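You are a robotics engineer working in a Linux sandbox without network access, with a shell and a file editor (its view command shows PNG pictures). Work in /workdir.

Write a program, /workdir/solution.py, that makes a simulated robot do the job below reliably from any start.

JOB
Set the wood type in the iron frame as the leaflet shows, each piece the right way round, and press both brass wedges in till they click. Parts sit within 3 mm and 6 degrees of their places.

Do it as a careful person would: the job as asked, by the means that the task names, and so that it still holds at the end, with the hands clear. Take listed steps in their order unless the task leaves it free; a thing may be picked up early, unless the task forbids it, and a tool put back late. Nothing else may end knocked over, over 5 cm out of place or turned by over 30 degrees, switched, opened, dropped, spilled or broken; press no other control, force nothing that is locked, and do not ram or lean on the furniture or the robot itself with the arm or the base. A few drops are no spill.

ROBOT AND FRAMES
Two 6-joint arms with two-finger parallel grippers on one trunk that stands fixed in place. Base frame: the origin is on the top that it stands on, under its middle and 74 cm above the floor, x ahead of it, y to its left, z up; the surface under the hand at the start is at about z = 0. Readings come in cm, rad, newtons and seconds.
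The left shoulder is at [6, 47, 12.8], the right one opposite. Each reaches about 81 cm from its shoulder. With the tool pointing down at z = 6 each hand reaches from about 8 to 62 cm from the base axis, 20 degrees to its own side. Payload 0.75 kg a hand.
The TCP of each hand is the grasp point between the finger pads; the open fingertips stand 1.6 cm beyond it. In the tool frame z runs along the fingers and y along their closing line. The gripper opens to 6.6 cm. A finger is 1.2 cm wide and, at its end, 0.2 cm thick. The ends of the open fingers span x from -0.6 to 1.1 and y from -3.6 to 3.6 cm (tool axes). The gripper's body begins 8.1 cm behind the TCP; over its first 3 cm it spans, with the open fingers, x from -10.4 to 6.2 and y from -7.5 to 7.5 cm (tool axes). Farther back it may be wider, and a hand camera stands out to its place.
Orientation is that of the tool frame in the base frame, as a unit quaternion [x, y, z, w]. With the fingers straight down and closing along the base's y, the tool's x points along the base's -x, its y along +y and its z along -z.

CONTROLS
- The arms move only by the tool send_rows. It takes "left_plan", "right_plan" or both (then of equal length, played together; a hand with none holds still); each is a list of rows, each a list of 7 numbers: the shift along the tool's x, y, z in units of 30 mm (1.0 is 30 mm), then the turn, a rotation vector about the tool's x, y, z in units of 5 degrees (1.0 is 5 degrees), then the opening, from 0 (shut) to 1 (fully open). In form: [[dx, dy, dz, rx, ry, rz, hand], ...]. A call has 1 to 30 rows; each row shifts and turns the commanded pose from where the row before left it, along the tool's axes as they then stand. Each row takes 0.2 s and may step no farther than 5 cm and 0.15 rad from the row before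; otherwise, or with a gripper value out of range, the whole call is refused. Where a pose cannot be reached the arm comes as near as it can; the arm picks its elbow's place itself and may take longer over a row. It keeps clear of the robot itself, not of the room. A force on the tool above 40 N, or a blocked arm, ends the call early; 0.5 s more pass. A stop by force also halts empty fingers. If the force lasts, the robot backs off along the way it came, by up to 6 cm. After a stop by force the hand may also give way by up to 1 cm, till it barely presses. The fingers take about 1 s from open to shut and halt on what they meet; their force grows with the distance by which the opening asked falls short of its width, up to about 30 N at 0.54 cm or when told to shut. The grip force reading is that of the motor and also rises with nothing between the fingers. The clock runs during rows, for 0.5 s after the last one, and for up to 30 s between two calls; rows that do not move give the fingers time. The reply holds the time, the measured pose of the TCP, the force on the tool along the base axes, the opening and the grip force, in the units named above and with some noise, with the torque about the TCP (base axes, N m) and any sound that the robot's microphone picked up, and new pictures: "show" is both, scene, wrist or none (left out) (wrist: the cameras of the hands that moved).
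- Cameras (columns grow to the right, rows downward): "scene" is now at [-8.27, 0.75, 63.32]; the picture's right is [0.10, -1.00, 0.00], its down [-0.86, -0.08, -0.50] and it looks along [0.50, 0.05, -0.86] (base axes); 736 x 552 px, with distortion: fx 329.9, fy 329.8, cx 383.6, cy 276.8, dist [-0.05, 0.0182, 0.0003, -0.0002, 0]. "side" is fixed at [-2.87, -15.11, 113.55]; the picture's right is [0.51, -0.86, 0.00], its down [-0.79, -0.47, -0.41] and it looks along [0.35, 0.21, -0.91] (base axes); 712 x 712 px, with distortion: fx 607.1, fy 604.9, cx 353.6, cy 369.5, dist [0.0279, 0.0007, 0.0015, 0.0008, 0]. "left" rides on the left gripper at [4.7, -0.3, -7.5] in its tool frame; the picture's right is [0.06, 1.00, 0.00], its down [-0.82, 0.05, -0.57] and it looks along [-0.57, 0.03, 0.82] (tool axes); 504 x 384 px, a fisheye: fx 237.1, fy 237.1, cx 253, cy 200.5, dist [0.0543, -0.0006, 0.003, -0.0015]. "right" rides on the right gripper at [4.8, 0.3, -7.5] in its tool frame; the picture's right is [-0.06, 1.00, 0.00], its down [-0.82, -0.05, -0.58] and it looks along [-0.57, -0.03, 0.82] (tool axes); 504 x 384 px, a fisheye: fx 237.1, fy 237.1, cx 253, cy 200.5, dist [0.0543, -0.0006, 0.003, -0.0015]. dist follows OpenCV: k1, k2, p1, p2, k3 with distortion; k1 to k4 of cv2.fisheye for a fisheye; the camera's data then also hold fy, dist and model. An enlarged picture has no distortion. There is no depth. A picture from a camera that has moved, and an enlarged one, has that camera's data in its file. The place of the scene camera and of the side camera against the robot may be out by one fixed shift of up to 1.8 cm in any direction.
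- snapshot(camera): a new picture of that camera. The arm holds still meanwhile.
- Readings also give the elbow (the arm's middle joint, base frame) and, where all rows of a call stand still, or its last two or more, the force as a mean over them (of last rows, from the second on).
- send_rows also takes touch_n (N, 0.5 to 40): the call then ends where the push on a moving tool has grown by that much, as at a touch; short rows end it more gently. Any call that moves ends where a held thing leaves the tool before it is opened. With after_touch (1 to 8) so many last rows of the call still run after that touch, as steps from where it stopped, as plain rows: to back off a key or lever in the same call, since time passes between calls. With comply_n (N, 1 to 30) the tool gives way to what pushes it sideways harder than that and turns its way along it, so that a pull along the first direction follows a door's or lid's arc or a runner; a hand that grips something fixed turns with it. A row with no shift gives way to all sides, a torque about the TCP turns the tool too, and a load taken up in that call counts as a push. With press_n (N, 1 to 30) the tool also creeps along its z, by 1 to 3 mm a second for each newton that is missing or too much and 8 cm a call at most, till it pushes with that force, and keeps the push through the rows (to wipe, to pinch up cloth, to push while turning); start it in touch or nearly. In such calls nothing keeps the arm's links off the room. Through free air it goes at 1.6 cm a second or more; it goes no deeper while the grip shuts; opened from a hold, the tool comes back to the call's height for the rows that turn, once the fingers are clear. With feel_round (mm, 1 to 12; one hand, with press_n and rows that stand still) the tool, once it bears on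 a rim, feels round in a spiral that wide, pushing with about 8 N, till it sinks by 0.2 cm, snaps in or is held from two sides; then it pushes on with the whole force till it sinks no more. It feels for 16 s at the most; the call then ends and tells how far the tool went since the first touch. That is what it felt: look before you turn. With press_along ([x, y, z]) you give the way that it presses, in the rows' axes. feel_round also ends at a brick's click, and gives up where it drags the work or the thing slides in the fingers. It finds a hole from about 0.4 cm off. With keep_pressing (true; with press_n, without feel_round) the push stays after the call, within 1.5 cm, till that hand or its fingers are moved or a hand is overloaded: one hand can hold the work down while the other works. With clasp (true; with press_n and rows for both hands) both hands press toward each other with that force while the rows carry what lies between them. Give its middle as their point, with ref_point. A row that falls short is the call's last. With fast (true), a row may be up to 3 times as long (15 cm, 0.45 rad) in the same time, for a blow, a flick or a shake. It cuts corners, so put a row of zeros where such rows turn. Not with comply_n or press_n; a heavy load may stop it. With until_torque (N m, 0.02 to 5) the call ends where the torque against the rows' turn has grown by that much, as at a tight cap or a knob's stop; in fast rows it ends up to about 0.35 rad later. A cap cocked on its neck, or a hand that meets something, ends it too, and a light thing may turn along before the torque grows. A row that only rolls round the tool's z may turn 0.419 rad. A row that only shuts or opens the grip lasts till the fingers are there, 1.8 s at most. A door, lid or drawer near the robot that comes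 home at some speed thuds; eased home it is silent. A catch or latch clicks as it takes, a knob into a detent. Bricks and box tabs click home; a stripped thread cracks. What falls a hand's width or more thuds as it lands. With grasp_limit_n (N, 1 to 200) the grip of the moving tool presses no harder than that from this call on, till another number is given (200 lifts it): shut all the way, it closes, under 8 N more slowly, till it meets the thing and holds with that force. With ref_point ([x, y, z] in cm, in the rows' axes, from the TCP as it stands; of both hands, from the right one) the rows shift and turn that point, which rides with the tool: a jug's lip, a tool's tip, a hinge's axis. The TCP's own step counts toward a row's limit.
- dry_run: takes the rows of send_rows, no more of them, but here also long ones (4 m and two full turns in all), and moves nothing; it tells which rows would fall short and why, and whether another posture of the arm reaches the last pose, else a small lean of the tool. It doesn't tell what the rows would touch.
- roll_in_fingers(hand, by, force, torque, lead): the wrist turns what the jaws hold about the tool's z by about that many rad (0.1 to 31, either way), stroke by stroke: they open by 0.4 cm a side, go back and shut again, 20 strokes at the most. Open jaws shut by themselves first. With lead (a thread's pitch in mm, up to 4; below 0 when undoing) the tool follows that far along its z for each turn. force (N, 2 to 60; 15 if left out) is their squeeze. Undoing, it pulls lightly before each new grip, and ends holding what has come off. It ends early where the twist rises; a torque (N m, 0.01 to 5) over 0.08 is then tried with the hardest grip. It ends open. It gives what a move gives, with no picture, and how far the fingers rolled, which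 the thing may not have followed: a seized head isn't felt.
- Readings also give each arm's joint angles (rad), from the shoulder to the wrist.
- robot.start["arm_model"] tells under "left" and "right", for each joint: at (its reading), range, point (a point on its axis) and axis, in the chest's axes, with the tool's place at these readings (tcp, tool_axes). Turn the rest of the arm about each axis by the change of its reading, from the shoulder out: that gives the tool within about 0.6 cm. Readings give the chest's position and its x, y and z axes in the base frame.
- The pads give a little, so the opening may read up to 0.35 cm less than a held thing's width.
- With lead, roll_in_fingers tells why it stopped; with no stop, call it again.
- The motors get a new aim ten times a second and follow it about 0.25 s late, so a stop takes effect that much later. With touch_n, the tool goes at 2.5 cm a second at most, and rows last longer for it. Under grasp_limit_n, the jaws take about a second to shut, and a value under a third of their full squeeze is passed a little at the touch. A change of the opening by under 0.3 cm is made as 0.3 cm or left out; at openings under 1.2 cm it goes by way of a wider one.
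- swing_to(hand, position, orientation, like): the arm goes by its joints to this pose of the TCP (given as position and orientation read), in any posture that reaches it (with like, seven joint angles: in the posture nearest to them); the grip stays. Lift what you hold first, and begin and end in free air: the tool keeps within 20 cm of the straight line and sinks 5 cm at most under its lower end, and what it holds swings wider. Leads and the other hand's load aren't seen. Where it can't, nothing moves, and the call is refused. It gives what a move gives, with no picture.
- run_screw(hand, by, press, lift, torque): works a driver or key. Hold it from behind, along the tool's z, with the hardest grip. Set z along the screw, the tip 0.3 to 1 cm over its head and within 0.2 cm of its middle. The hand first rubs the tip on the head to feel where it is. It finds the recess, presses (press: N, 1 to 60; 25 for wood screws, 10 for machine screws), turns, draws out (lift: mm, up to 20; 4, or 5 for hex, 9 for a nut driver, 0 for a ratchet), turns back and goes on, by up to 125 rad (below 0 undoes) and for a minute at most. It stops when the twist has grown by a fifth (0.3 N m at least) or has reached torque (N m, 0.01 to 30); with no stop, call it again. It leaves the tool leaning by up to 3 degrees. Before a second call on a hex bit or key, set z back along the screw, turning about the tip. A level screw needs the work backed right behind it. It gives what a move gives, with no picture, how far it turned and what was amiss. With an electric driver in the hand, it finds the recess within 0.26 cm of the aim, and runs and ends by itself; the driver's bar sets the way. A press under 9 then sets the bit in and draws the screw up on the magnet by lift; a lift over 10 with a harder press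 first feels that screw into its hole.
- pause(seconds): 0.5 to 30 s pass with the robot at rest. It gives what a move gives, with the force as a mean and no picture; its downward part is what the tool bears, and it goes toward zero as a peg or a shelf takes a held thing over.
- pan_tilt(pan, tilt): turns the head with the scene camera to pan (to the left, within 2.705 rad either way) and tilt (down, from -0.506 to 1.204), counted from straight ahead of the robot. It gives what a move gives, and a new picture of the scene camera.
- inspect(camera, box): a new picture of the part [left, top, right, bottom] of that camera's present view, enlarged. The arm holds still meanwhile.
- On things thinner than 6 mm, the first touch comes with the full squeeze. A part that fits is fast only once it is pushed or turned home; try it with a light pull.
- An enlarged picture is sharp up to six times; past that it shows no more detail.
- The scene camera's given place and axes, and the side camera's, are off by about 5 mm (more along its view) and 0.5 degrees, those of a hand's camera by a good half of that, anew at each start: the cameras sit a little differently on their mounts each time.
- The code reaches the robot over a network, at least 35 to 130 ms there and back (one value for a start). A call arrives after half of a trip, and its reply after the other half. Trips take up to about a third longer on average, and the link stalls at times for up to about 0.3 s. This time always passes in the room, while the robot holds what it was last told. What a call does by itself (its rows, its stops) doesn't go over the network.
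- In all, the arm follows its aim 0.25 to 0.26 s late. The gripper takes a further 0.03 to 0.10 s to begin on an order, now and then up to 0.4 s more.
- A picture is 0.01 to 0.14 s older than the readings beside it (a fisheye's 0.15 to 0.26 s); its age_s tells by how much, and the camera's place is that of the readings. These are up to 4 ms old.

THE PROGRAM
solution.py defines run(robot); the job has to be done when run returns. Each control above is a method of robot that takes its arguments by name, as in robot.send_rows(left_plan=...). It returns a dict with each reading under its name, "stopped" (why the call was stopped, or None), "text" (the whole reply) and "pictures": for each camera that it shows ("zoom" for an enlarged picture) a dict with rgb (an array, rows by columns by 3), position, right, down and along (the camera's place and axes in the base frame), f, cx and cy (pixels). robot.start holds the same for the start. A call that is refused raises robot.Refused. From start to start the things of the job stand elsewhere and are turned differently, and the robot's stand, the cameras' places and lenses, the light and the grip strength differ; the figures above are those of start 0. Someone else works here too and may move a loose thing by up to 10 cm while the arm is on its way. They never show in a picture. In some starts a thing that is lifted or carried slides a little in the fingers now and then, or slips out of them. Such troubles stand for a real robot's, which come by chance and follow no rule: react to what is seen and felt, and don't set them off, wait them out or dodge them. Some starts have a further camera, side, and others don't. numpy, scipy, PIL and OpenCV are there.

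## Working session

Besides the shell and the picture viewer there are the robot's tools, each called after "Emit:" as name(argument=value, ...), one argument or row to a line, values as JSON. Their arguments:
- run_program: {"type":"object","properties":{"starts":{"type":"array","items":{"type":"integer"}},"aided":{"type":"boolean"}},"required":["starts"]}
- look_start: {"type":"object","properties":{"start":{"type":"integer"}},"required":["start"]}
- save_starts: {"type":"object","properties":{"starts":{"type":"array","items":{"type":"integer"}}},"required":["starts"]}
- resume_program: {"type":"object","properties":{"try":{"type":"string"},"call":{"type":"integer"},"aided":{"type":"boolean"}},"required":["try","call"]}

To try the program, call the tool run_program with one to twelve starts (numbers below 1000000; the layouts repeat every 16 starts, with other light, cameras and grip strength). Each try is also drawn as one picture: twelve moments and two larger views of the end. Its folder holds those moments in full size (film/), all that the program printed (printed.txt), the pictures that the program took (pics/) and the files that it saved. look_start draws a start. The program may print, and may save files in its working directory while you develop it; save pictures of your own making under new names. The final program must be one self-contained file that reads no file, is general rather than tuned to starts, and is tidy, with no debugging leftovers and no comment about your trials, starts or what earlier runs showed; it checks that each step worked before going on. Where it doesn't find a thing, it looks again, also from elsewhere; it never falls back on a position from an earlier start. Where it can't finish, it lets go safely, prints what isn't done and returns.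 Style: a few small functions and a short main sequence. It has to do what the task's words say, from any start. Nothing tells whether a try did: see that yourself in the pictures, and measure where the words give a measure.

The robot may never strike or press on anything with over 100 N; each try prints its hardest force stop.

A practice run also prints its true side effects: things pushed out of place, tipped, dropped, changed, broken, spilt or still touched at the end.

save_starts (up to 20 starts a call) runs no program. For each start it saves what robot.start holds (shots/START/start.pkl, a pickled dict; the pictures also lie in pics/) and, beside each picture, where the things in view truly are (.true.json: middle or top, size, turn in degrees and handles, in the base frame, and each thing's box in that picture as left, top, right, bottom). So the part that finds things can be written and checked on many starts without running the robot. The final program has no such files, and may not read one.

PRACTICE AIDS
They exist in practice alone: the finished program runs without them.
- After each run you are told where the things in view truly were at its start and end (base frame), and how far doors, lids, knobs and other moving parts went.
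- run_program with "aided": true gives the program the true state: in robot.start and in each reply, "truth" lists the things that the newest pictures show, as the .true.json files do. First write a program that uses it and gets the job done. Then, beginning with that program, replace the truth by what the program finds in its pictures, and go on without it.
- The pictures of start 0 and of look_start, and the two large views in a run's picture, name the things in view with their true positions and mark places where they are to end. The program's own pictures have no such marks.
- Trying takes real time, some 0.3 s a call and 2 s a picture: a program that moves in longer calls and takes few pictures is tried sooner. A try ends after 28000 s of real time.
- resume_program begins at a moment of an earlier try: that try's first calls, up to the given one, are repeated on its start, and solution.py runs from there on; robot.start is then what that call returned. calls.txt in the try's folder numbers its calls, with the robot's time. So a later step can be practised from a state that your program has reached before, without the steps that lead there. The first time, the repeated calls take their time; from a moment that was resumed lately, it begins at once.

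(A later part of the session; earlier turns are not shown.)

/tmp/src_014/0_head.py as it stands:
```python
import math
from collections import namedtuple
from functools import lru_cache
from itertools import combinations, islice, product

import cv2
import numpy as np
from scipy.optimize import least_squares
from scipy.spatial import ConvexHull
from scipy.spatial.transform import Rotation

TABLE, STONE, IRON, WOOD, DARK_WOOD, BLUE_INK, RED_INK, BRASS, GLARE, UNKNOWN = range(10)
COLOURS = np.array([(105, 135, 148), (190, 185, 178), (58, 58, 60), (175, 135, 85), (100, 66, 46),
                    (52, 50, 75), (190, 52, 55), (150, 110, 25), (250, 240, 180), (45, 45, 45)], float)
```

```bash
cd /workdir && cat src/0_head.py src/d_arm.py src/f_bench.py
```

```text
"""Set the wood type in the iron frame as the leaflet shows, and press both brass wedges in till they click.

The head finds the frame and the pieces; each hand then learns its own errors from views of the frame. A piece is
looked at before it is taken, in the hand, and in its place. After any trouble the hands are emptied, everything is
looked for again, and the leaflet's steps are taken up where they stand. Lengths are in cm and angles in rad.
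"""
import math
from collections import Counter, namedtuple
from functools import cached_property, lru_cache, partial
from itertools import combinations, islice, product

import cv2
import numpy as np
from scipy.optimize import least_squares
from scipy.spatial import ConvexHull
from scipy.spatial.transform import Rotation

TABLE, STONE, IRON, WOOD, DARK_WOOD, BLUE_INK, RED_INK, BRASS, GLARE, UNKNOWN = range(10)
COLOURS = np.array([(105, 135, 148), (190, 185, 178), (58, 58, 60), (175, 135, 85), (100, 66, 46),
                    (52, 50, 75), (190, 52, 55), (150, 110, 25), (250, 240, 180), (45, 45, 45)], float)
# ---------------------------------------------------------------- one arm

UPPER_ARM, FOREARM, HAND, BEND = math.hypot(5.955, 30), 30.0, 19.97, math.atan2(5.955, 30)
LOWEST = np.array([-2.0, -1.7, 0.45, -2.0, 0.3, -2.95])
HIGHEST = np.array([2.0, 1.15, 2.9, 2.0, 2.12, 2.95])
SLACK = np.array([4.5, 1.5, 2.5, 2.5, 2.5, 4]) / 1000  # a joint sticks, and is left alone, within this of its aim
ERROR_SPREAD = np.r_[[0.05] * 6, [1.0] * 3, [0.015] * 3, [0.1] * 3, [0.004] * 3]
DOWN = np.diag([-1.0, 1, -1])


class Trouble(Exception):
    """A step did not work out; it may be tried again."""


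class Arm:
    """An arm with soft joints. Poses are those of the hand's axes, as they truly stand in the room.

    `errors` holds the joints' offsets, the base's shift and the hand's, as learnt from views of the frame."""

    def __init__(self, robot, side):
        self.robot, self.side = robot, side
        self.shoulder = np.array([6, 47 if side == 'left' else -47, 12.8])
        self.sightings, self.calibrated, self.bias = [], False, np.zeros((6, 2))
        self.set_errors(np.zeros(18))
        self.take(robot.start)
        self.given_mount = inv(self.read_pose) @ View(robot.start['pictures'][side]).pose
        self.mount = inv(TIP) @ self.given_mount
        self.opening, self.parked, self.heard = FULL_WIDTH, False, []
        self.held, self.hold, self.first_hold = None, None, None
        self.command, self.aim, self.way, self.driven = None, self.joints, np.ones(6), np.zeros(6, bool)
        self.expected = self.joints

    def take(self, reply):
        turn = Rotation.from_quat(reply[self.side + '_orientation']).as_matrix()
        self.read_pose = pose(reply[self.side + '_position'], turn)
        self.joints = self.solve(self.read_pose)
        self.width, self.force = reply[self.side + '_width'], np.array(reply[self.side + '_force'])
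        return reply

    def tool(self, q):
        """The TCP's pose as the motors would read it."""
        waist = rot('z', q[0])
        forearm = waist @ rot('y', q[1] + q[2])
        turn = forearm @ rot('z', q[3]) @ rot('y', q[4]) @ rot('z', q[5])
        return pose(self.elbow(q) + FOREARM * forearm[:, 2] + HAND * turn[:, 2], turn)

    def elbow(self, q):
        out, up = math.sin(q[1] + BEND), math.cos(q[1] + BEND)
        return self.shoulder + UPPER_ARM * np.array([out * math.cos(q[0]), out * math.sin(q[0]), up])

    def solve(self, T):
        """The joints, elbow up, that `tool` turns into T; stretched out where T is too far."""
        x, y, z = T[:3, 3] - HAND * T[:3, 2] - self.shoulder
        cosine = (x * x + y * y + z * z - UPPER_ARM ** 2 - FOREARM ** 2) / (2 * UPPER_ARM * FOREARM)
        bend = math.acos(min(1, max(-1, cosine)))
        lift = math.atan2(math.hypot(x, y), z) - math.atan2(FOREARM * math.sin(bend), UPPER_ARM + FOREARM * cosine)
        M = (rot('z', math.atan2(y, x)) @ rot('y', lift + bend)).T @ T[:3, :3]
        return np.array([math.atan2(y, x), lift - BEND, bend + BEND, math.atan2(M[1, 2], M[0, 2]),
                         math.acos(min(1, max(-1, M[2, 2]))), math.atan2(M[2, 1], -M[2, 0])])

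    def set_errors(self, errors):
        self.errors, self.base, self.tip = errors, twist(errors[6:12]), TIP @ twist(errors[12:])

    def hand(self, q):
        return self.base @ self.tool(q + self.errors[:6]) @ self.tip

    def joints_for(self, T):
        return self.solve(inv(self.base) @ T @ inv(self.tip)) - self.errors[:6]

    def reaches(self, q):
        return bool(((q > LOWEST) & (q < HIGHEST)).all())

    @property
    def pose(self):
        return self.hand(self.joints)

    def line(self, start, end, step):
        """Joints along a straight, eased move, at most `step` cm apart."""
        A, B = self.tool(start), self.tool(end)
        turned = np.abs(end - start)
        length = max(np.linalg.norm(B[:3, 3] - A[:3, 3]) / step, (turned[0] + turned[3:].sum()) / min(0.09, step / 15))
        path = []
        for t in (1 - np.cos(np.linspace(0, np.pi, 2 + int(1.6 * length))[1:])) / 2:
            T = A + (B - A) * t
            T[:3, 2] = unit(T[:3, 2])
            path.append(np.r_[self.solve(T)[:5], start[5] + (end[5] - start[5]) * t])
        return path

    def lag(self, q):
        """How far each joint rests from its command after moving the way it last did."""
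        forearm = math.sin(q[1] + q[2])
        load = (UPPER_ARM * math.sin(q[1] + BEND) + 18 * forearm) / 40
        sag = np.array([0, 2 + 17 * load, 10 * forearm, 0, 0, 0])
        friction = np.array([2.8, 3.5 + 12 * abs(load), 2 + 7.5 * abs(forearm), 3.7, 3.7, 3.7])
        return (sag - self.way * friction) / 1000 + self.bias[range(6), (self.way > 0).astype(int)]

    def steer(self, path, wrist_only):
        """Commands that make the joints follow a path; the wrist makes up for large joints that stay stuck."""
        stuck = ((np.abs(np.array(path) - self.joints).max(0) < SLACK) | wrist_only) & (np.arange(6) < 3)
        commands, command, at = [], self.command, self.joints
        self.driven = np.zeros(6, bool)
        for q in path:
            wanted, q = self.hand(q)[:2, 3], np.where(stuck, self.joints, q)
            got = self.hand(q)[:2, 3]
            J = np.column_stack([self.hand(q + d)[:2, 3] - got for d in 1e-4 * np.eye(6)[3:5]]) / 1e-4
            q[3:5] += np.linalg.solve(J.T @ J + 10 * np.eye(2), J.T @ (wanted - got))
            moves = (np.abs(q - at) > SLACK) | (self.driven & ((q - at) * self.way > 0))
            self.way, at = np.where(moves, np.sign(q - at), self.way), np.where(moves, q, at)
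            self.driven |= moves
            command = np.where(self.driven, at - self.lag(at), command)
            commands.append(command)
        self.expected = at
        return commands

    def rows(self, start, end):
        """The row that takes the command from some joints to others, or several if one would be too long."""
        step = untwist(inv(self.tool(start)) @ self.tool(end))
        if np.linalg.norm(step[:3]) > 4.8 or np.linalg.norm(step[3:]) > 0.145:
            return self.rows(start, (start + end) / 2) + self.rows((start + end) / 2, end)
        return [[*step[:3] / 3, *step[3:] / np.radians(5), self.opening / FULL_WIDTH]]

    def follow(self, path, wrist_only=False, **options):
        """Send the rows for a path of joints, and return the last reply."""
        if self.command is None:
            self.anchor()
        commands = [self.command] + self.steer(path, wrist_only)
        rows = [row for start, end in zip(commands, commands[1:]) for row in self.rows(start, end)]
        self.command, self.aim, self.parked = commands[-1], path[-1], False
        for first in range(0, len(rows), 30):
            reply = self.send(rows[first:first + 30], **options)
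        return reply

    def send(self, rows, **options):
        try:
            reply = self.take(self.robot.send_rows(**{self.side + '_plan': rows}, show='none', **options))
        except self.robot.Refused as refusal:
            reply = {'stopped': refusal}
        self.heard.append(reply.get('heard') or '')
        if reply['stopped'] or 'out of reach' in reply['text']:
            self.start_afresh()
            raise Trouble(f"the {self.side} arm was stopped: {reply['stopped'] or 'out of reach'}")
        return reply

    def start_afresh(self):
        """Go on from where the arm is, not from where it was sent."""
        self.command, self.aim = None, self.joints

    def anchor(self):
        """Rows count from the commanded pose, so give the arm a command that is known."""
        self.command = self.joints - self.lag(self.joints)
        T = self.tool(self.command)
        self.take(self.robot.swing_to(hand=self.side, position=list(T[:3, 3]),
                                      orientation=list(Rotation.from_matrix(T[:3, :3]).as_quat())))

    def glide(self, *poses, step=0.6, **options):
        """Go straight through poses, whatever is touched on the way."""
        path = [self.aim]
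        for q in map(self.joints_for, poses):
            q[5] = path[-1][5] + wrap(q[5] - path[-1][5])
            path += self.line(path[-1], q, step)
        return self.follow(path[1:], **options)

    def settle(self):
        """In free air, correct till the hand is where it was sent; small misses are left to the wrist."""
        for _ in range(4):
            missed = np.where(self.driven, self.joints - self.expected, 0)
            side = range(6), (self.way > 0).astype(int)
            self.bias[side] = np.clip(self.bias[side] + 0.5 * missed, -0.008, 0.008)
            self.driven[:] = False
            trace('settle', self.side, self.miss(), missed * 1000)  #D
            aside, high = np.linalg.norm(self.miss()[:2]), abs(self.miss()[2])
            if aside < 0.1 and high < 0.22:
                break
            self.follow([self.aim] * 2, wrist_only=aside < 0.3 and high < 0.22)

    def miss(self):
        """How far the fingertips are from where they were sent."""
        return self.pose[:3, 3] - self.hand(self.aim)[:3, 3]

    def set_fingers(self, opening):
        self.opening = float(np.clip(opening, 0, FULL_WIDTH))
        return self.send([[0] * 6 + [self.opening / FULL_WIDTH]] * 3)

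    def look(self, box=None):
        """A view from the hand; it also holds the joints from which it was taken, and what the fingers may hide."""
        reply = self.robot.inspect(camera=self.side, box=box) if box else self.robot.snapshot(camera=self.side)
        view = View(reply['pictures']['zoom' if box else self.side])
        view.joints = self.solve(view.pose @ inv(self.given_mount))
        view.fingers = [(finger_cover(round(self.width, 1)), inv(self.mount))]
        return view

    def camera(self, view):
        return self.hand(view.joints) @ self.mount

    def note(self, joints, fit):
        """Keep a sighting of the frame: the joints, the hand's pose in the frame's axes, and how far to trust it."""
        seen = inv(fit.pose) @ inv(self.mount)
        lever = np.kron(np.eye(2), seen[:3, :3])
        lever[:3, 3:] = np.cross(seen[:3, 3], seen[:3, :3].T).T
        spread = np.linalg.inv(0.3 * fit.information + 1e-3 * np.eye(6))
        spread += lever @ np.diag([0.05] * 3 + [0.003] * 3) ** 2 @ lever.T
        self.sightings.append((joints, seen, np.linalg.inv(np.linalg.cholesky(spread))))

    def learn(self, frame):
        """Fit `errors` to all sightings of the frame."""
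        def misfit(errors):
            self.set_errors(errors)
            return np.concatenate([weights @ untwist(seen @ inv(self.hand(q)) @ frame)
                                   for q, seen, weights in self.sightings] + [errors / ERROR_SPREAD])

        best = least_squares(misfit, self.errors, loss='soft_l1', f_scale=2, x_scale=ERROR_SPREAD, max_nfev=8)
        self.set_errors(best.x)
# ---------------------------------------------------------------- the table and what stands on it

PANS, HEAD_TILT = (0.0, 0.6, -0.6), 1.0
MAP_LOW, MAP_HIGH, MAP_SCALE = (-10, -85), (85, 85), 3
CARD_SLOPE, CARD_HEIGHT, CLUTTER_HEIGHT = 3.0, 28.0, 2.5
FRAME_BOXES = np.array([(solid.corners.min(0), solid.corners.max(0)) for solid in FRAME.solids])


def off_the_robot(points):
    """Whether points keep off the trunk and the bases of the arms."""
    x, y, z = points.T
    return not ((np.hypot(x, y) < np.where(z < 4, 5.5, 4)) | ((np.hypot(x - 6, np.abs(y) - 47) < 8.5) & (z < 16))).any()


class Bench:
    """All that is known of the table: the frame's pose, the pieces, and the heights of what is in the way."""

    def __init__(self, robot):
        self.robot, self.pieces = robot, leaflet_pieces()
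        self.arms = [Arm(robot, side) for side in ('left', 'right')]
        self.frame, self.heights, self.mat, self.done = None, None, None, set()

    def other(self, arm):
        return self.arms[arm is self.arms[0]]

    def known(self, but=None):
        """The frame and the pieces that have been found, as (shape, pose)."""
        return [(FRAME, self.frame)] + [(p.shape, p.pose) for p in self.pieces if p.pose is not None and p is not but]

    def bodies(self, camera, but=None, frame=False, sticks=False):
        """What the known pieces may hide, and the frame and sticks if asked for, as (shape, pose) in camera axes."""
        known = [(p.shape if sticks and p.kind == 'stick' else p.cover, p.pose)
                 for p in self.pieces if p.pose is not None and p is not but]
        return [(shape, inv(camera) @ T) for shape, T in known + [(FRAME, self.frame)] * frame]

    def on_stone(self, point, margin=0.0):
        low, high = FRAME_BOXES[0]
        xy = apply(inv(self.frame), (*point[:2], 0))[:2]
        return bool(((xy > low[:2] - margin) & (xy < high[:2] + margin)).all())

    def lies_flat(self, piece):
        """Whether a piece lies level on the table or on the stone."""
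        foot = apply(piece.pose, piece.hull)[:, 2].min()
        return np.abs(piece.pose[2, :3]).max() > 0.999 and min(abs(foot), abs(foot - STONE_TOP)) < 0.35

    def is_set(self, piece):
        """Whether a piece stands in the frame the right way round, near enough to be pushed to its place."""
        if piece.pose is None:
            return False
        at = inv(self.frame) @ piece.pose
        low, high = np.sort([piece.seat[:2, 3], piece.goal[:2, 3]], axis=0)
        near = ((at[:2, 3] > low - 0.9) & (at[:2, 3] < high + 0.9)).all() and abs(at[2, 3] - piece.goal[2, 3]) < 0.35
        turn = wrap(yaw_of(at) - yaw_of(piece.goal), np.pi if piece.symmetric else 2 * np.pi)
        return bool(near and at[2, 2] > 0.99 and abs(turn) < 0.2)

    def sits_true(self, piece):
        """Whether a piece is within 3 mm and 6 degrees of its place; a stick is held there by its neighbours."""
        if not self.is_set(piece):
            return False
        off = inv(piece.goal) @ inv(self.frame) @ piece.pose
        return piece.kind == 'stick' or (np.hypot(*off[:2, 3]) < 0.3 and abs(wrap(yaw_of(off), np.pi)) < np.radians(6))

    def scene_view(self, pan):
        """A view from the head, and the camera's pose as the frame in it tells."""
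        view = View(self.robot.pan_tilt(pan=pan, tilt=HEAD_TILT)['pictures']['scene'])
        frame = self.frame
        if frame is None:
            turns = [flat(35, 0, STONE_TOP, yaw) for yaw in np.radians(np.arange(-135, -44, 3))]
            frame = Chart(view, view.pose, (5, -60), (70, 60), 2, level=STONE_TOP).match(FRAME, turns)[2]
        spread = [1.5, 1.5, 1.5, 0.015, 0.015, 0.03]
        fit = search(view, FRAME, inv(view.pose) @ frame, 0.03, spread, self.bodies(view.pose))
        trace('scene', pan, fit.share)  #D
        if fit.share < 0.5:
            return view, view.pose
        if self.frame is None:
            seen = view.pose @ fit.pose
            self.frame = flat(*seen[:2, 3], STONE_TOP, yaw_of(seen))
        return view, self.frame @ inv(fit.pose)

    def zoom(self, view, camera, low, high):
        corners = [(x, y, z) for x in (low[0], high[0]) for y in (low[1], high[1]) for z in (0, 3)]
        box = view.box_round(apply(inv(camera), corners), 0.2)
        return View(self.robot.inspect(camera='scene', box=box)['pictures']['zoom'])

    def map_table(self):
        """Find the frame, and map the cards, which lean back from their feet, and the other clutter."""
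        for pan in PANS + PANS[:1]:
            view, camera = self.scene_view(pan)
            if self.frame is not None and pan == 0:
                break
        if self.frame is None:
            raise Trouble('the iron frame was not found')
        chart = Chart(view, camera, MAP_LOW, MAP_HIGH, MAP_SCALE).blank(self.known())

        def broad(cells, size):
            square = np.ones((int(size * MAP_SCALE) | 1,) * 2)
            return cv2.morphologyEx(cells.astype(np.uint8), cv2.MORPH_OPEN, square) > 0

        clutter = broad(chart.chances[..., STONE:].sum(-1) > 0.5, 6.5)
        cards = clutter & broad(chart.chances[..., STONE] > 0.5, 1.5) & (chart.places[..., 0] > 30)
        behind = np.cumsum(np.maximum.accumulate(cards, axis=1), axis=1) / MAP_SCALE
        self.heights = np.maximum(np.minimum(behind * CARD_SLOPE, CARD_HEIGHT), clutter * CLUTTER_HEIGHT)
        places = chart.places[broad(chart.chances[..., TABLE] > 0.5, 3)][:, :2]
        self.mat = places.min(0), places.max(0)

    def check_frame(self):
        """Forget the pose of any piece that should be in the frame and is not seen there; returns the close-up."""
        view, camera = self.scene_view(0)
        corners = apply(self.frame, FRAME.corners)[:, :2]
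        low, high = corners.min(0), corners.max(0)
        view = self.zoom(view, camera, low, high)
        fit = Fit(view, FRAME, inv(camera) @ self.frame, [0.5] * 3 + [0.008] * 3, self.bodies(camera))
        camera, shares = self.frame @ inv(fit.pose), {}
        trace('check', fit.share, fit.count)  #D
        keep('frame', fit.pose)  #D
        for piece in sorted(filter(self.is_set, self.pieces), key=lambda piece: piece.kind == 'stick'):
            others = [(shape, inv(camera) @ T) for shape, T in self.known(but=piece)]
            piece.pose, seen = fit_resting(view, camera, piece, [piece.pose], others, doubt=0.15)
            shares[piece] = seen.share
            keep('piece', piece.name, seen.pose)  #D
        chart = Chart(view, camera, low, high, 7, level=STONE_TOP + BODY)
        depth, agreement = chart.compare(self.known())
        for piece, share in shares.items():
            shown = np.isfinite(depth) & (chart.compare([(piece.shape, piece.pose)])[0] == depth)
            trace('   check', piece.name, share, agreement[shown].mean(), untwist(inv(piece.goal) @ inv(self.frame) @ piece.pose) * [1, 1, 1, 57, 57, 57])  #D
            if agreement[shown].sum() <= (1 - share) * shown.sum():
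                piece.pose = None
        return view, camera, low, high

    def survey(self):
        """Find all pieces that are not in their places, from as many sides as it takes."""
        close_ups = [self.check_frame()]
        for piece in self.pieces:
            piece.pose = piece.pose if self.is_set(piece) else None
        self.recognise(*close_ups[0], [USUAL_RESTS], 0.68)
        for pan in PANS:
            if self.missing():
                close_ups += self.scan(*self.scene_view(pan))
        for needed, close_up in product((0.6, 0.45), close_ups):
            self.recognise(*close_up, [USUAL_RESTS, OTHER_RESTS], needed)

    def scan(self, view, camera):
        """Try each patch of colour in a view for missing pieces that lie as usual; returns the close-ups."""
        close_ups, blobs = [], Chart(view, camera, MAP_LOW, MAP_HIGH, MAP_SCALE).blank(self.known()).blobs()
        for low, high, on_mat in sorted(blobs, key=lambda blob: -blob[2]):
            middle, low, high = (low + high) / 2, low - 2.5, high + 2.5
            known = any(p.pose is not None and np.linalg.norm(p.pose[:2, 3] - middle) < 1.2 for p in self.pieces)
            on_table = (middle > self.mat[0] + 1).all() and (middle < self.mat[1] - 1).all()
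            if self.missing() and on_table and not known and (on_mat > 0.25 or self.on_stone(middle, 3)):
                close_ups.append((view if view.fingers else self.zoom(view, camera, low, high), camera, low, high))
                self.recognise(*close_ups[-1], [USUAL_RESTS], 0.68)
        return close_ups

    def missing(self):
        return [piece for piece in self.pieces if piece.pose is None]

    def recognise(self, view, camera, low, high, rests, needed):
        """Give a pose to each missing piece that an enlarged view shows between two corners."""
        chart = Chart(view, camera, low, high, 7).blank(self.known())
        floor = STONE_TOP * self.on_stone((low + high) / 2)
        while self.missing() and chart.coloured_area() > 4:
            fitting = [p for p in self.missing() if not p.long or max(high - low) > 18]
            for group in ([p for p in fitting if p.long], [p for p in fitting if not p.long]):
                finds = [(*chart.match_piece(p, sum((table[p.kind] for table in rests), []), floor), p) for p in group]
                finds.sort(key=lambda find: (-find[0], abs((inv(self.frame) @ find[2] - find[3].goal)[1, 3])))
                trace('match', [(p.name, round(area, 1), round(share, 2)) for area, share, _, p in finds[:2]])  #D
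                if finds and finds[0][1] > needed:
                    break
            else:
                return
            _, _, T, piece = finds[0]
            T = fit_resting(view, camera, piece, [T], self.bodies(camera, frame=True), doubt=0)[0]
            piece.pose = self.propped(piece, T, camera[:3, 3])
            chart.blank([(piece.shape, piece.pose)])

    def propped(self, piece, T, eye):
        """The pose T, brought nearer along the line of sight till the piece is not sunk into anything else."""
        core, obstacles = piece.hull * np.maximum(0.2, 1 - 0.8 / piece.size), self.obstacles(but=piece)
        for height in np.arange(0, 2.5, 0.2):
            P = pose((eye - T[:3, 3]) * height / (eye[2] - T[2, 3])) @ T
            if self.clearance(apply(P, core), obstacles) > 0:
                return P
        return T

    def obstacles(self, but=None):
        """The frame's bars and the pieces as boxes: the inverse of each pose, and half of each size."""
        boxes = [(self.frame @ pose((low + high) / 2), (high - low) / 2) for low, high in FRAME_BOXES]
        boxes += [(p.pose, p.size / 2) for p in self.pieces if p.pose is not None and p is not but]
        return np.array([inv(T) for T, _ in boxes]), np.array([half for _, half in boxes])

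    def clearance(self, points, obstacles):
        """The least distance of points from the table and the boxes on it."""
        low = points[points[:, 2] < 8]
        if not len(low):
            return 3.0
        inverses, halves = obstacles
        return min(low[:, 2].min(), (np.abs(apply_all(inverses, low)) - halves[:, None]).max(-1).min())

    def in_the_open(self, points):
        """Whether points keep off the cards, the clutter and the sides of the table."""
        cells = np.clip((points[:, :2] - MAP_LOW) * MAP_SCALE, 0, np.array(self.heights.shape[::-1]) - 1).astype(int)
        (_, y, z), heights = points.T, self.heights[cells[:, 1], cells[:, 0]]
        return not (((heights > 0) & (z < heights + 0.5)) | (y < self.mat[0][1]) | (y > self.mat[1][1] + 5)).any()

    def allows(self, arm, q, opening, obstacles, finger_gap=0.12, load=None):
        """Whether the arm may stand at these joints; `load` holds points of a carried piece, in the hand's axes."""
        if not arm.reaches(q):
            return False
        T = arm.hand(q)
        fingers, body = (apply(T, points) for points in hand_points(round(opening, 1)))
        if load is not None:
            fingers = np.vstack([fingers, apply(T, load)])
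        forearm = np.linspace(apply(T, (0, 0, -HAND)), arm.elbow(q), 6)
        points = np.vstack([fingers, body, forearm - (0, 0, 4)])
        return (np.hypot(*forearm[:, :2].T).min() > 9 and off_the_robot(apply(inv(arm.base), points))
                and self.in_the_open(points) and self.clearance(fingers, obstacles) > finger_gap
                and self.clearance(body, obstacles) > 0.8)
```

```bash
cd /workdir && cat src/g_planning.py src/c_things.py
```

```text
# ---------------------------------------------------------------- choosing grips and routes

CARRY_HEIGHT, HANDOVER_HEIGHT = 7.0, 16.0  # of the fingertips over the table
MOST_MOVES = 8  # of one piece
RELAY_COST = 2.8  # of an extra move, on the scale of `strain`
HALF_TURN, BACK = flat(0, 0, 0, np.pi), pose((0, 0, -5))
Move = namedtuple('Move', 'cost arm grip opening target finish')


def grip_pose(point, closing, approach):
    return pose(point, np.column_stack([np.cross(closing, approach), closing, approach]))


def grip_width(piece, grip):
    return np.abs(grip[:3, 1]) @ piece.size


def lean_of(T):
    return math.acos(np.clip(-T[2, 2], -1, 1))


def plumb(T):
    """The hand's pose T turned about its closing line till the fingers point down."""
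    return grip_pose(T[:3, 3], unit(T[:3, 1] * (1, 1, 0)), (0, 0, -1))


def carry_height(piece):
    return CARRY_HEIGHT + 2 * bool(piece and piece.long)


def carried(T, piece=None):
    return raised(T, max(2.0, carry_height(piece) - T[2, 3]))


def setting_grips(piece):
    """The hand's poses, in the piece's axes, that leave room to set the piece in the frame."""
    if piece.kind == 'wedge':
        for side, lean in product((1, -1), np.radians([0, 20, -20, 40, -40, 45, -45])):
            grip = grip_pose((0, 0, 0.3), (side, 0, 0), rot('x', lean) @ (0, 0, -1))
            if grip[2, 0] > -0.4:
                yield grip
        return
    height = dict(stick=0.55, strip=1.3, block=1.15)[piece.kind] - piece.size[2] / 2
    places = (0, 3, -3) if piece.long else (0,)
    for side, lean, x in product((1, -1), np.radians([0, 11, -11, 22, -22, 33, -33]), places):
        yield grip_pose((x, 0, height + 0.5 * abs(math.sin(lean))), (0, side, 0), rot('y', lean) @ (0, 0, -1))


def loose_grips(piece):
    """The hand's poses, in the piece's axes, for moving the piece on the table or rolling it onto another face."""
    for axis, side, quarter, lean in product(range(3), (1, -1), range(4), (0, 19, 38, 52, 71)):
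        approach = rot('xyz'[axis], np.radians(90 * quarter + lean)) @ np.eye(3)[axis - 1]
        for x in (0, 3, -3, 6, -6) if piece.long else (0,):
            if piece.size[axis] < 5.5:
                yield grip_pose((x, 0, 0), side * np.eye(3)[axis], approach)


def strain(arm, T):
    """A cost for leaning the hand and stretching the arm."""
    return 2 * lean_of(T) + 12 * max(0, 1.2 - arm.joints_for(T)[2]) ** 2


def wariness(piece, arm, grip):
    """A cost for an arm, and more so for a grip, that has failed with the piece before."""
    return sum(0.5 + np.allclose(move.grip, grip) for move in piece.failed if move.arm is arm)


def points_down(T):
    return abs(T[2, 1]) < 0.45 and lean_of(T) < 0.95


def room_for(bench, arm, T, opening, obstacles, gap=0.12):
    """Whether the hand can come down to pose T with this opening."""
    if not (points_down(T) and arm.reaches(arm.joints_for(T))):
        return False
    return all(bench.allows(arm, arm.joints_for(P), opening, obstacles, gap) for P in (T, raised(T, 1.5), carried(T)))


def opening_for(bench, arm, T, width, obstacles):
    """The widest useful opening with which the hand can come down to T, if any."""
    for spare in (1.6, 1.0, 0.6):
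        if room_for(bench, arm, T, min(FULL_WIDTH, width + spare), obstacles):
            return min(FULL_WIDTH, width + spare)
    return None


def ways_in(bench, piece, obstacles):
    """All the ways in which a hand can set the piece, as moves that are yet to be given an opening."""
    for arm, grip, turn in product(bench.arms, setting_grips(piece), [np.eye(4), HALF_TURN][:1 + piece.symmetric]):
        seat = bench.frame @ piece.seat @ turn
        joints = arm.joints_for(seat @ grip)
        spare = abs(joints[5]) < 2.8 and joints[2] > 0.62
        if spare and room_for(bench, arm, seat @ grip, grip_width(piece, grip) + 0.4, obstacles, gap=-0.1):
            yield Move(strain(arm, seat @ grip) + 0.2 * abs(grip[0, 3]), arm, grip, None, seat, insert)


def side_grips(bench, arm, piece, T, rest, obstacles):
    """Grips that suit a piece on a given face, and keep the hand on its own side when the piece is at pose T."""
    points, side = np.vstack(hand_points(FULL_WIDTH)), np.sign(arm.shoulder[1])
    for grip in loose_grips(piece):
        if lean_of(pose(turn=rest) @ grip) < 0.7 and (side * apply(T @ grip, points)[:, 1]).min() > 2.5:
            if all(bench.allows(arm, arm.joints_for(T @ P), FULL_WIDTH, obstacles) for P in (grip, grip @ BACK)):
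                yield grip


def ways_to_roll(bench, piece, obstacles):
    """The ways to roll a long piece a quarter turn nearer to upright: each hand turns it by half of that."""
    now = levelled(piece.pose)[:3, :3]
    for rest, way, x, arm in product([UPRIGHT] if quarter_turns(now) == 1 else ON_SIDE, (1, -1), (22, 28), bench.arms):
        along, up, taker = (way, 0, 0), unit(now[2] + rest[2]), bench.other(arm)
        T = pose((x, 0, HANDOVER_HEIGHT), np.array([np.cross(along, up), along, up]))
        takes = list(side_grips(bench, taker, piece, T, rest, obstacles))
        for grip, take in product(side_grips(bench, arm, piece, T, now, obstacles), takes):
            yield Move(strain(arm, T @ grip) + strain(taker, T @ take), arm, grip, None, T, partial(hand_over, take))


def direct_move(bench, piece, at, ways, obstacles):
    """The best of some ways, sorted by cost, that can begin with the piece at pose `at`, if any."""
    moves = []
    for way in ways:
        if moves and way.cost > min(move.cost for move in moves):
            break
        arm, T, width = way.arm, at @ way.grip, grip_width(piece, way.grip)
        opening = opening_for(bench, arm, T, width, obstacles)
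        if opening:
            roll = abs(arm.joints_for(T)[5] - arm.joints_for(way.target @ way.grip)[5])
            cost = way.cost + 0.3 * strain(arm, T) + 0.05 * roll + 0.5 * (width + 1.6 - opening)
            moves.append(way._replace(cost=cost, opening=opening))
    return min(moves, key=lambda move: move.cost, default=None)


def free_poses(bench, piece, rest, obstacles):
    """Poses on a given face on the open table; first those with ample room, and of these those near the frame."""
    for room, spots in ((2.5, product(range(14, 45, 5), range(-44, 45, 4))),
                        (1.2, product(range(12, 50, 4), range(-63, 64, 3)))):
        halo = np.vstack([piece.hull + shift for shift in np.r_[np.eye(3), -np.eye(3)] * room])
        spots = sorted(spots, key=lambda spot: np.linalg.norm(spot - bench.frame[:2, 3] + (6, 0)))
        for (x, y), yaw in product(spots, np.radians([0, 90, 180, 270, 45, 135, 225, 315])):
            T = resting(piece, rest, x, y, yaw)
            points = apply(T, halo) * (1, 1, 0) + (0, 0, 1)
            if off_the_robot(points) and bench.in_the_open(points) and bench.clearance(points, obstacles) > 0.3:
                yield T


def quarter_turns(T):
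    return int(round(1 - T[2, 2]))


def holds_on(bench, piece, at, grips, obstacles):
    """(cost, arm, grip, opening) for those grips with which a hand can take the piece at pose `at`."""
    for arm, grip in product(bench.arms, grips):
        opening = opening_for(bench, arm, at @ grip, grip_width(piece, grip), obstacles)
        if opening:
            cost = strain(arm, at @ grip) + 0.2 * abs(grip[0, 3]) + wariness(piece, arm, grip)
            yield cost - 0.5 * (opening - grip_width(piece, grip)), arm, grip, opening


def relay_move(bench, piece, ways, obstacles):
    """The best move to a free spot from which the piece can go on in one of some ways.

    Failing that, one that turns it nearer to upright, or else one that brings it to where it can be so turned."""
    holds = sorted(holds_on(bench, piece, piece.pose, loose_grips(piece), obstacles), key=lambda hold: hold[0])
    now = levelled(piece.pose)[:3, :3]
    better = [] if piece.long else ([], [UPRIGHT], ON_FLANK + ON_SIDE)[quarter_turns(now)]
    righting = [grip for grip in loose_grips(piece) if any(points_down(pose(turn=rest) @ grip) for rest in better)]
    for rest, grips in [(rest, []) for rest in [now] + better] + [(now, righting)]:
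        moves = []
        for T in islice(free_poses(bench, piece, rest, obstacles), 800):
            onward = direct_move(bench, piece, T, ways, obstacles)
            if onward or rest is not now or any(holds_on(bench, piece, T, grips, obstacles)):
                for cost, arm, grip, opening in holds:
                    if room_for(bench, arm, T @ grip, grip_width(piece, grip) + 1.0, obstacles):
                        cost += strain(arm, T @ grip) + (onward.cost if onward else 5) + 0.01 * len(moves)
                        moves.append(Move(cost, arm, grip, opening, T, put_down))
                        break
            if len(moves) > 25:
                break
        if moves:
            return min(moves, key=lambda move: move.cost)
    return None


def next_move(bench, piece):
    """Straight on, unless that can't be done or strains the arm much more than going by way of the table."""
    obstacles = bench.obstacles(but=piece)
    ways = (ways_to_roll if piece.long and quarter_turns(piece.pose) else ways_in)(bench, piece, obstacles)
    ways = [way._replace(cost=way.cost + wariness(piece, way.arm, way.grip)) for way in ways]
    ways.sort(key=lambda way: way.cost)
    move = direct_move(bench, piece, piece.pose, ways, obstacles)
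    if move is None or (move.cost > RELAY_COST and piece.moves < 2):
        relay = relay_move(bench, piece, ways, obstacles)
        move = relay if move is None or (relay and relay.cost + RELAY_COST < move.cost) else move
    if move is None:
        raise Trouble(f'no hand can get at the {piece.name}')
    return move


def route(bench, arm, end):
    """Joints along a free way to the joints `end`, if there is one."""
    start, obstacles = arm.aim, bench.obstacles(but=arm.held)
    load = apply(arm.hold, arm.held.hull) if arm.held else None
    opening = arm.width if arm.held else max(arm.width, arm.opening)

    def lifted(q, by):
        return np.r_[arm.joints_for(raised(arm.hand(q), by))[:5], q[5]]

    def over(x, y, z, q):
        return np.r_[arm.joints_for(pose((x, y, z), DOWN))[:5], q[5]]

    def length(stops):
        return sum(len(arm.line(a, b, 4)) + 3 for a, b in zip([start] + stops, stops + [end]))

    def detours():
        yield []
        yield from ([lifted(start, by), lifted(end, by)] for by in (2, 5))
        spots = list(product((20, 28, 36), np.sign(arm.shoulder[1]) * np.arange(0, 51, 10), (9, 15)))
        yield from sorted(([over(*spot, (start + end) / 2)] for spot in spots), key=length)
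        yield from sorted(([over(*spot, start), over(*spot, end)] for spot in spots), key=length)

    near = 0.05 + np.array([0.5 * (arm.hand(q)[2, 3] > CARRY_HEIGHT - 0.5) for q in (start, end)]).min()
    for stops in detours():
        path = [q for a, b in zip([start] + stops, stops + [end]) for q in arm.line(a, b, 3)]
        inner = [q for q in path if min(np.abs(q - start).max(), np.abs(q - end).max()) > 0.04]
        if all(bench.allows(arm, q, opening, obstacles, near, load) for q in inner):
            trace('route', arm.side, len(stops), len(path))  #D
            return path
    return None
# ---------------------------------------------------------------- the frame, the pieces and the hand

# Frame axes: x to the right, y away from the robot, z up from the stone; the origin is the opening's middle.
HALF_X, HALF_Y, WALL, STONE_TOP, NOTCH = 10.77, 5.265, 1.4, 2.0, 1.03
NEAR_NOTCH, RIGHT_NOTCH = (-2.58, 2.58), (-1.95, 1.56)
BODY, TYPE_HEIGHT = 2.04, 2.3


def frame_shape():
    left, right, near, far = -HALF_X - 1.56, HALF_X + 2.2, -HALF_Y - 2.2, HALF_Y + 1.58
    notched_x, notched_y = HALF_X + NOTCH, -HALF_Y - NOTCH
    iron = [(left, right, HALF_Y, far), (left, -HALF_X, notched_y, HALF_Y), (left, right, near, notched_y),
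            (notched_x, right, notched_y, HALF_Y), (-HALF_X, NEAR_NOTCH[0], notched_y, -HALF_Y),
            (NEAR_NOTCH[1], HALF_X, notched_y, -HALF_Y), (HALF_X, notched_x, notched_y, RIGHT_NOTCH[0]),
            (HALF_X, notched_x, RIGHT_NOTCH[1], HALF_Y)]
    stone = box(left - 2.39, right + 1.72, near - 1.78, far + 1.78, -STONE_TOP, 0, STONE)
    return Shape([stone] + [box(*bar, 0, WALL, IRON) for bar in iron], 0.37)


def glyph_outlines():
    """The faces of the type as convex outlines, seen from above with their heads towards +y."""
    def mirrored(outline, sx, sy):
        return [(sx * x, sy * y) for x, y in outline]

    def polar(radius, degrees):
        return radius * np.sin(np.radians(degrees)), radius * np.cos(np.radians(degrees))

    outer = [(-1, .73), (-.8, 1.42), (-.47, 1.73), (0, 1.85), (.47, 1.73), (.82, 1.4), (1, .8), (.82, .22),
             (.57, -.06), (.13, -.27)]
    inner = [(-.5, .57), (-.33, 1.07), (-.19, 1.2), (0, 1.25), (.2, 1.19), (.35, 1.02), (.41, .78), (.3, .5),
             (.17, .41), (-.13, .27)]
    bow = [outer[i:i + 2] + inner[i:i + 2] for i in range(9)]
    leg = [(-.33, 1.85), (.27, 1.85), (-.82, -1.85), (-1.35, -1.85), (-1.35, -1.55)]
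    lobe = [(0, .4), (.1, .57), (.32, .7), (.6, .7), (.85, .55), (.95, .25), (.8, -.1), (0, -.93)]
    return {
        'star': [[(0, 0), polar(.53, a - 36), polar(1.16, a), polar(.53, a + 36)] for a in range(0, 360, 72)],
        'S': bow + [mirrored(part, -1, -1) for part in bow],
        'K': [oblong(.66, 1.25, -1.85, 1.85), [(-1.26, 1.85), (-.6, 1.85), (.66, .37), (.66, -.57), (-1.26, 1.75)],
              [(-.1, .33), (.32, -.19), (-.66, -1.85), (-1.26, -1.85), (-1.26, -1.72)]],
        'N': [oblong(-1.2, -.6, -1.85, 1.85), oblong(.6, 1.2, -1.85, 1.85),
              [(.6, 1.67), (.6, .48), (-.6, -1.67), (-.6, -.48)]],
        'A': [leg, mirrored(leg, -1, 1), oblong(-.7, .7, -1.17, -.58)],
        'H': [oblong(-1.15, -.56, -1.85, 1.85), oblong(.56, 1.15, -1.85, 1.85), oblong(-.6, .6, -.3, .3)],
        'T': [oblong(-1.05, 1.05, 1.26, 1.85), oblong(-.3, .3, -1.85, 1.3)],
        'heart': [lobe, mirrored(lobe, -1, 1)],
        'diamonds': [[(x - .76, 0), (x, .5), (x + .76, 0), (x, -.5)] for x in np.arange(-6, 7) * 1.605]}


class Piece:
    """A loose part, with axes that start at its middle.

    `goal` is its place in the frame, `seat` where the hand lets go of it there, and `pose` where it now is."""

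    def __init__(self, name, kind, solids, x, y, yaw=0.0, symmetric=True, short_by=(0, 0, 0)):
        self.name, self.kind, self.symmetric = name, kind, symmetric
        corners = np.vstack([solid.corners for solid in solids])
        self.size = np.ptp(corners, axis=0)
        self.shape = Shape([Solid(s.corners - (0, 0, self.size[2] / 2), s.material) for s in solids], 0.131)
        self.in_hand = self.shape
        if kind == 'wedge':  # its sides mirror what is round them, and only its top can be trusted
            x1, y1, z1 = self.size / 2
            self.in_hand = Shape([box(-x1, x1, -y1, y1, z1 - 0.01, z1, BRASS)], 0.131)
        self.long = self.size[0] > 10
        self.cover = Shape([Solid(list(product(*zip(-self.size / 2 - 0.1, self.size / 2 + 0.1))), UNKNOWN)], 1)
        self.hull = np.array(list(product(*(np.linspace(-a / 2, a / 2, 2 + int(a / 1.5)) for a in self.size))))
        self.goal = flat(x, y, self.size[2] / 2, yaw)
        self.seat = pose(short_by) @ self.goal
        self.pose, self.moves, self.failed = None, 0, []

    def shows_in(self, fit, needed):
        """Whether a fit is good enough; less will do for shiny brass, and once the piece had to be found again."""
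        return fit.share > needed * 0.85 ** min(3, len(self.failed) + (self.kind == 'wedge'))


def type_solids(width, length, outlines, ink):
    body = box(-width / 2, width / 2, -length / 2, length / 2, 0, BODY, WOOD)
    return [body] + [prism(outline, BODY, TYPE_HEIGHT, ink) for outline in outlines]


def wedge_solids(length):
    section = [(side * y, z) for side in (-1, 1) for y, z in ((0.4, 0), (0.9, 0.92), (0.9, 2.2))]
    return [Solid([(x, y, z) for x in (-length / 2, length / 2) for y, z in section], BRASS)]


def leaflet_pieces():
    """All pieces, in the order and at the places that the leaflet gives."""
    glyphs, stick = glyph_outlines(), [box(-10.7, 10.7, -1.05, 1.05, 0, 1.4, DARK_WOOD)]
    pieces = [Piece('diamond strip', 'strip', type_solids(21.4, 1.25, glyphs['diamonds'], RED_INK), 0, 4.62),
              Piece('far stick', 'stick', stick, 0, 2.95, short_by=(0, -1.7, 0)),
              Piece('near stick', 'stick', stick, 0, -3.35, short_by=(0, -0.85, 0))]
    x = 0.02 - HALF_X
    for name, width in dict(star=2.5, S=2.3, K=2.8, N=2.72, A=3.02, H=2.62, T=2.4, heart=2.22).items():
        solids = type_solids(width, 4.2, glyphs[name], BLUE_INK if len(name) == 1 else RED_INK)
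        pieces.append(Piece(name + ' block', 'block', solids, x + width / 2, -0.2,
                            symmetric=name in ('S', 'N', 'H'), short_by=(0, -0.42, 0.25)))
        x += width
    return pieces + [Piece('long wedge', 'wedge', wedge_solids(5.0), 0, -5.35, short_by=(0, 0, 0.6)),
                     Piece('short wedge', 'wedge', wedge_solids(3.4), 10.87, -0.2, np.pi / 2, short_by=(0, 0, 0.6))]


# The hand's axes are the tool's, moved to the middle between the fingertips.
TIP = pose((0.5, 0, 1.6))
FULL_WIDTH = 6.6
FINGERTIP = [(-0.5, 0.5, 0, 0.16, 0), (-1.625, 1.07, 0.3, 1.52, -3)]
FINGER_COVER = [[(-0.62, 0.62, -0.1, 0.3, 0.05), (-3.6, 2.1, 0.65, 4.0, -8)],
                [(-1, 2.2, 0.85, 4.4, -5), (-3.6, 2.6, 0.65, 9, -8.5)]]
HAND_BOXES = [(-4.3, 3.3, -7.5, 7.5, -14.6, -9.7), (-11.2, -4.3, -3, 3, -16.5, -9.7),
              (3.3, 5.8, -1.4, 1.4, -11, -8.3), (-4, 3, -3.5, 3.5, -24.5, -14.6)]


def finger_pair(sections, width, material):
    """Two solids through sections (x from, x to, out from, out to, z), where `out` counts from the pad."""
    return [Solid([(x, side * (width / 2 + y), z) for x0, x1, y0, y1, z in sections for x, y in oblong(x0, x1, y0, y1)],
                  material) for side in (-1, 1)]


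def fingertips(width):
    shape = Shape(finger_pair(FINGERTIP, width, IRON), 0.073)
    shown = shape.points[:, 2] > -2.7
    shape.points, shape.tangents = shape.points[shown], shape.tangents[shown]
    return shape


@lru_cache(maxsize=None)
def finger_cover(width):
    """All that the fingers may hide from the hand's camera."""
    return Shape([solid for sections in FINGER_COVER for solid in finger_pair(sections, width, UNKNOWN)], 5)


@lru_cache(maxsize=None)
def hand_points(width):
    """Points on the fingers and, second, on the rest of the hand, for checking clearances."""
    low, high = np.array(FINGERTIP)
    sections = [low + (high - low) * t for t in (0, 0.15, 0.3, 0.5, 0.75, 1, 1.5, 2, 2.6)]
    fingers = [(x, side * (width / 2 + y), z) for x0, x1, y0, y1, z in sections
               for x in np.linspace(x0, x1, 3) for y in (y0, y1) for side in (-1, 1)]
    body = [point for x0, x1, y0, y1, z0, z1 in HAND_BOXES
            for point in product(*(np.linspace(a, b, 2 + int((b - a) / 4)) for a, b in ((x0, x1), (y0, y1), (z0, z1))))]
    return np.array(fingers), np.array(body)


FRAME = frame_shape()
```

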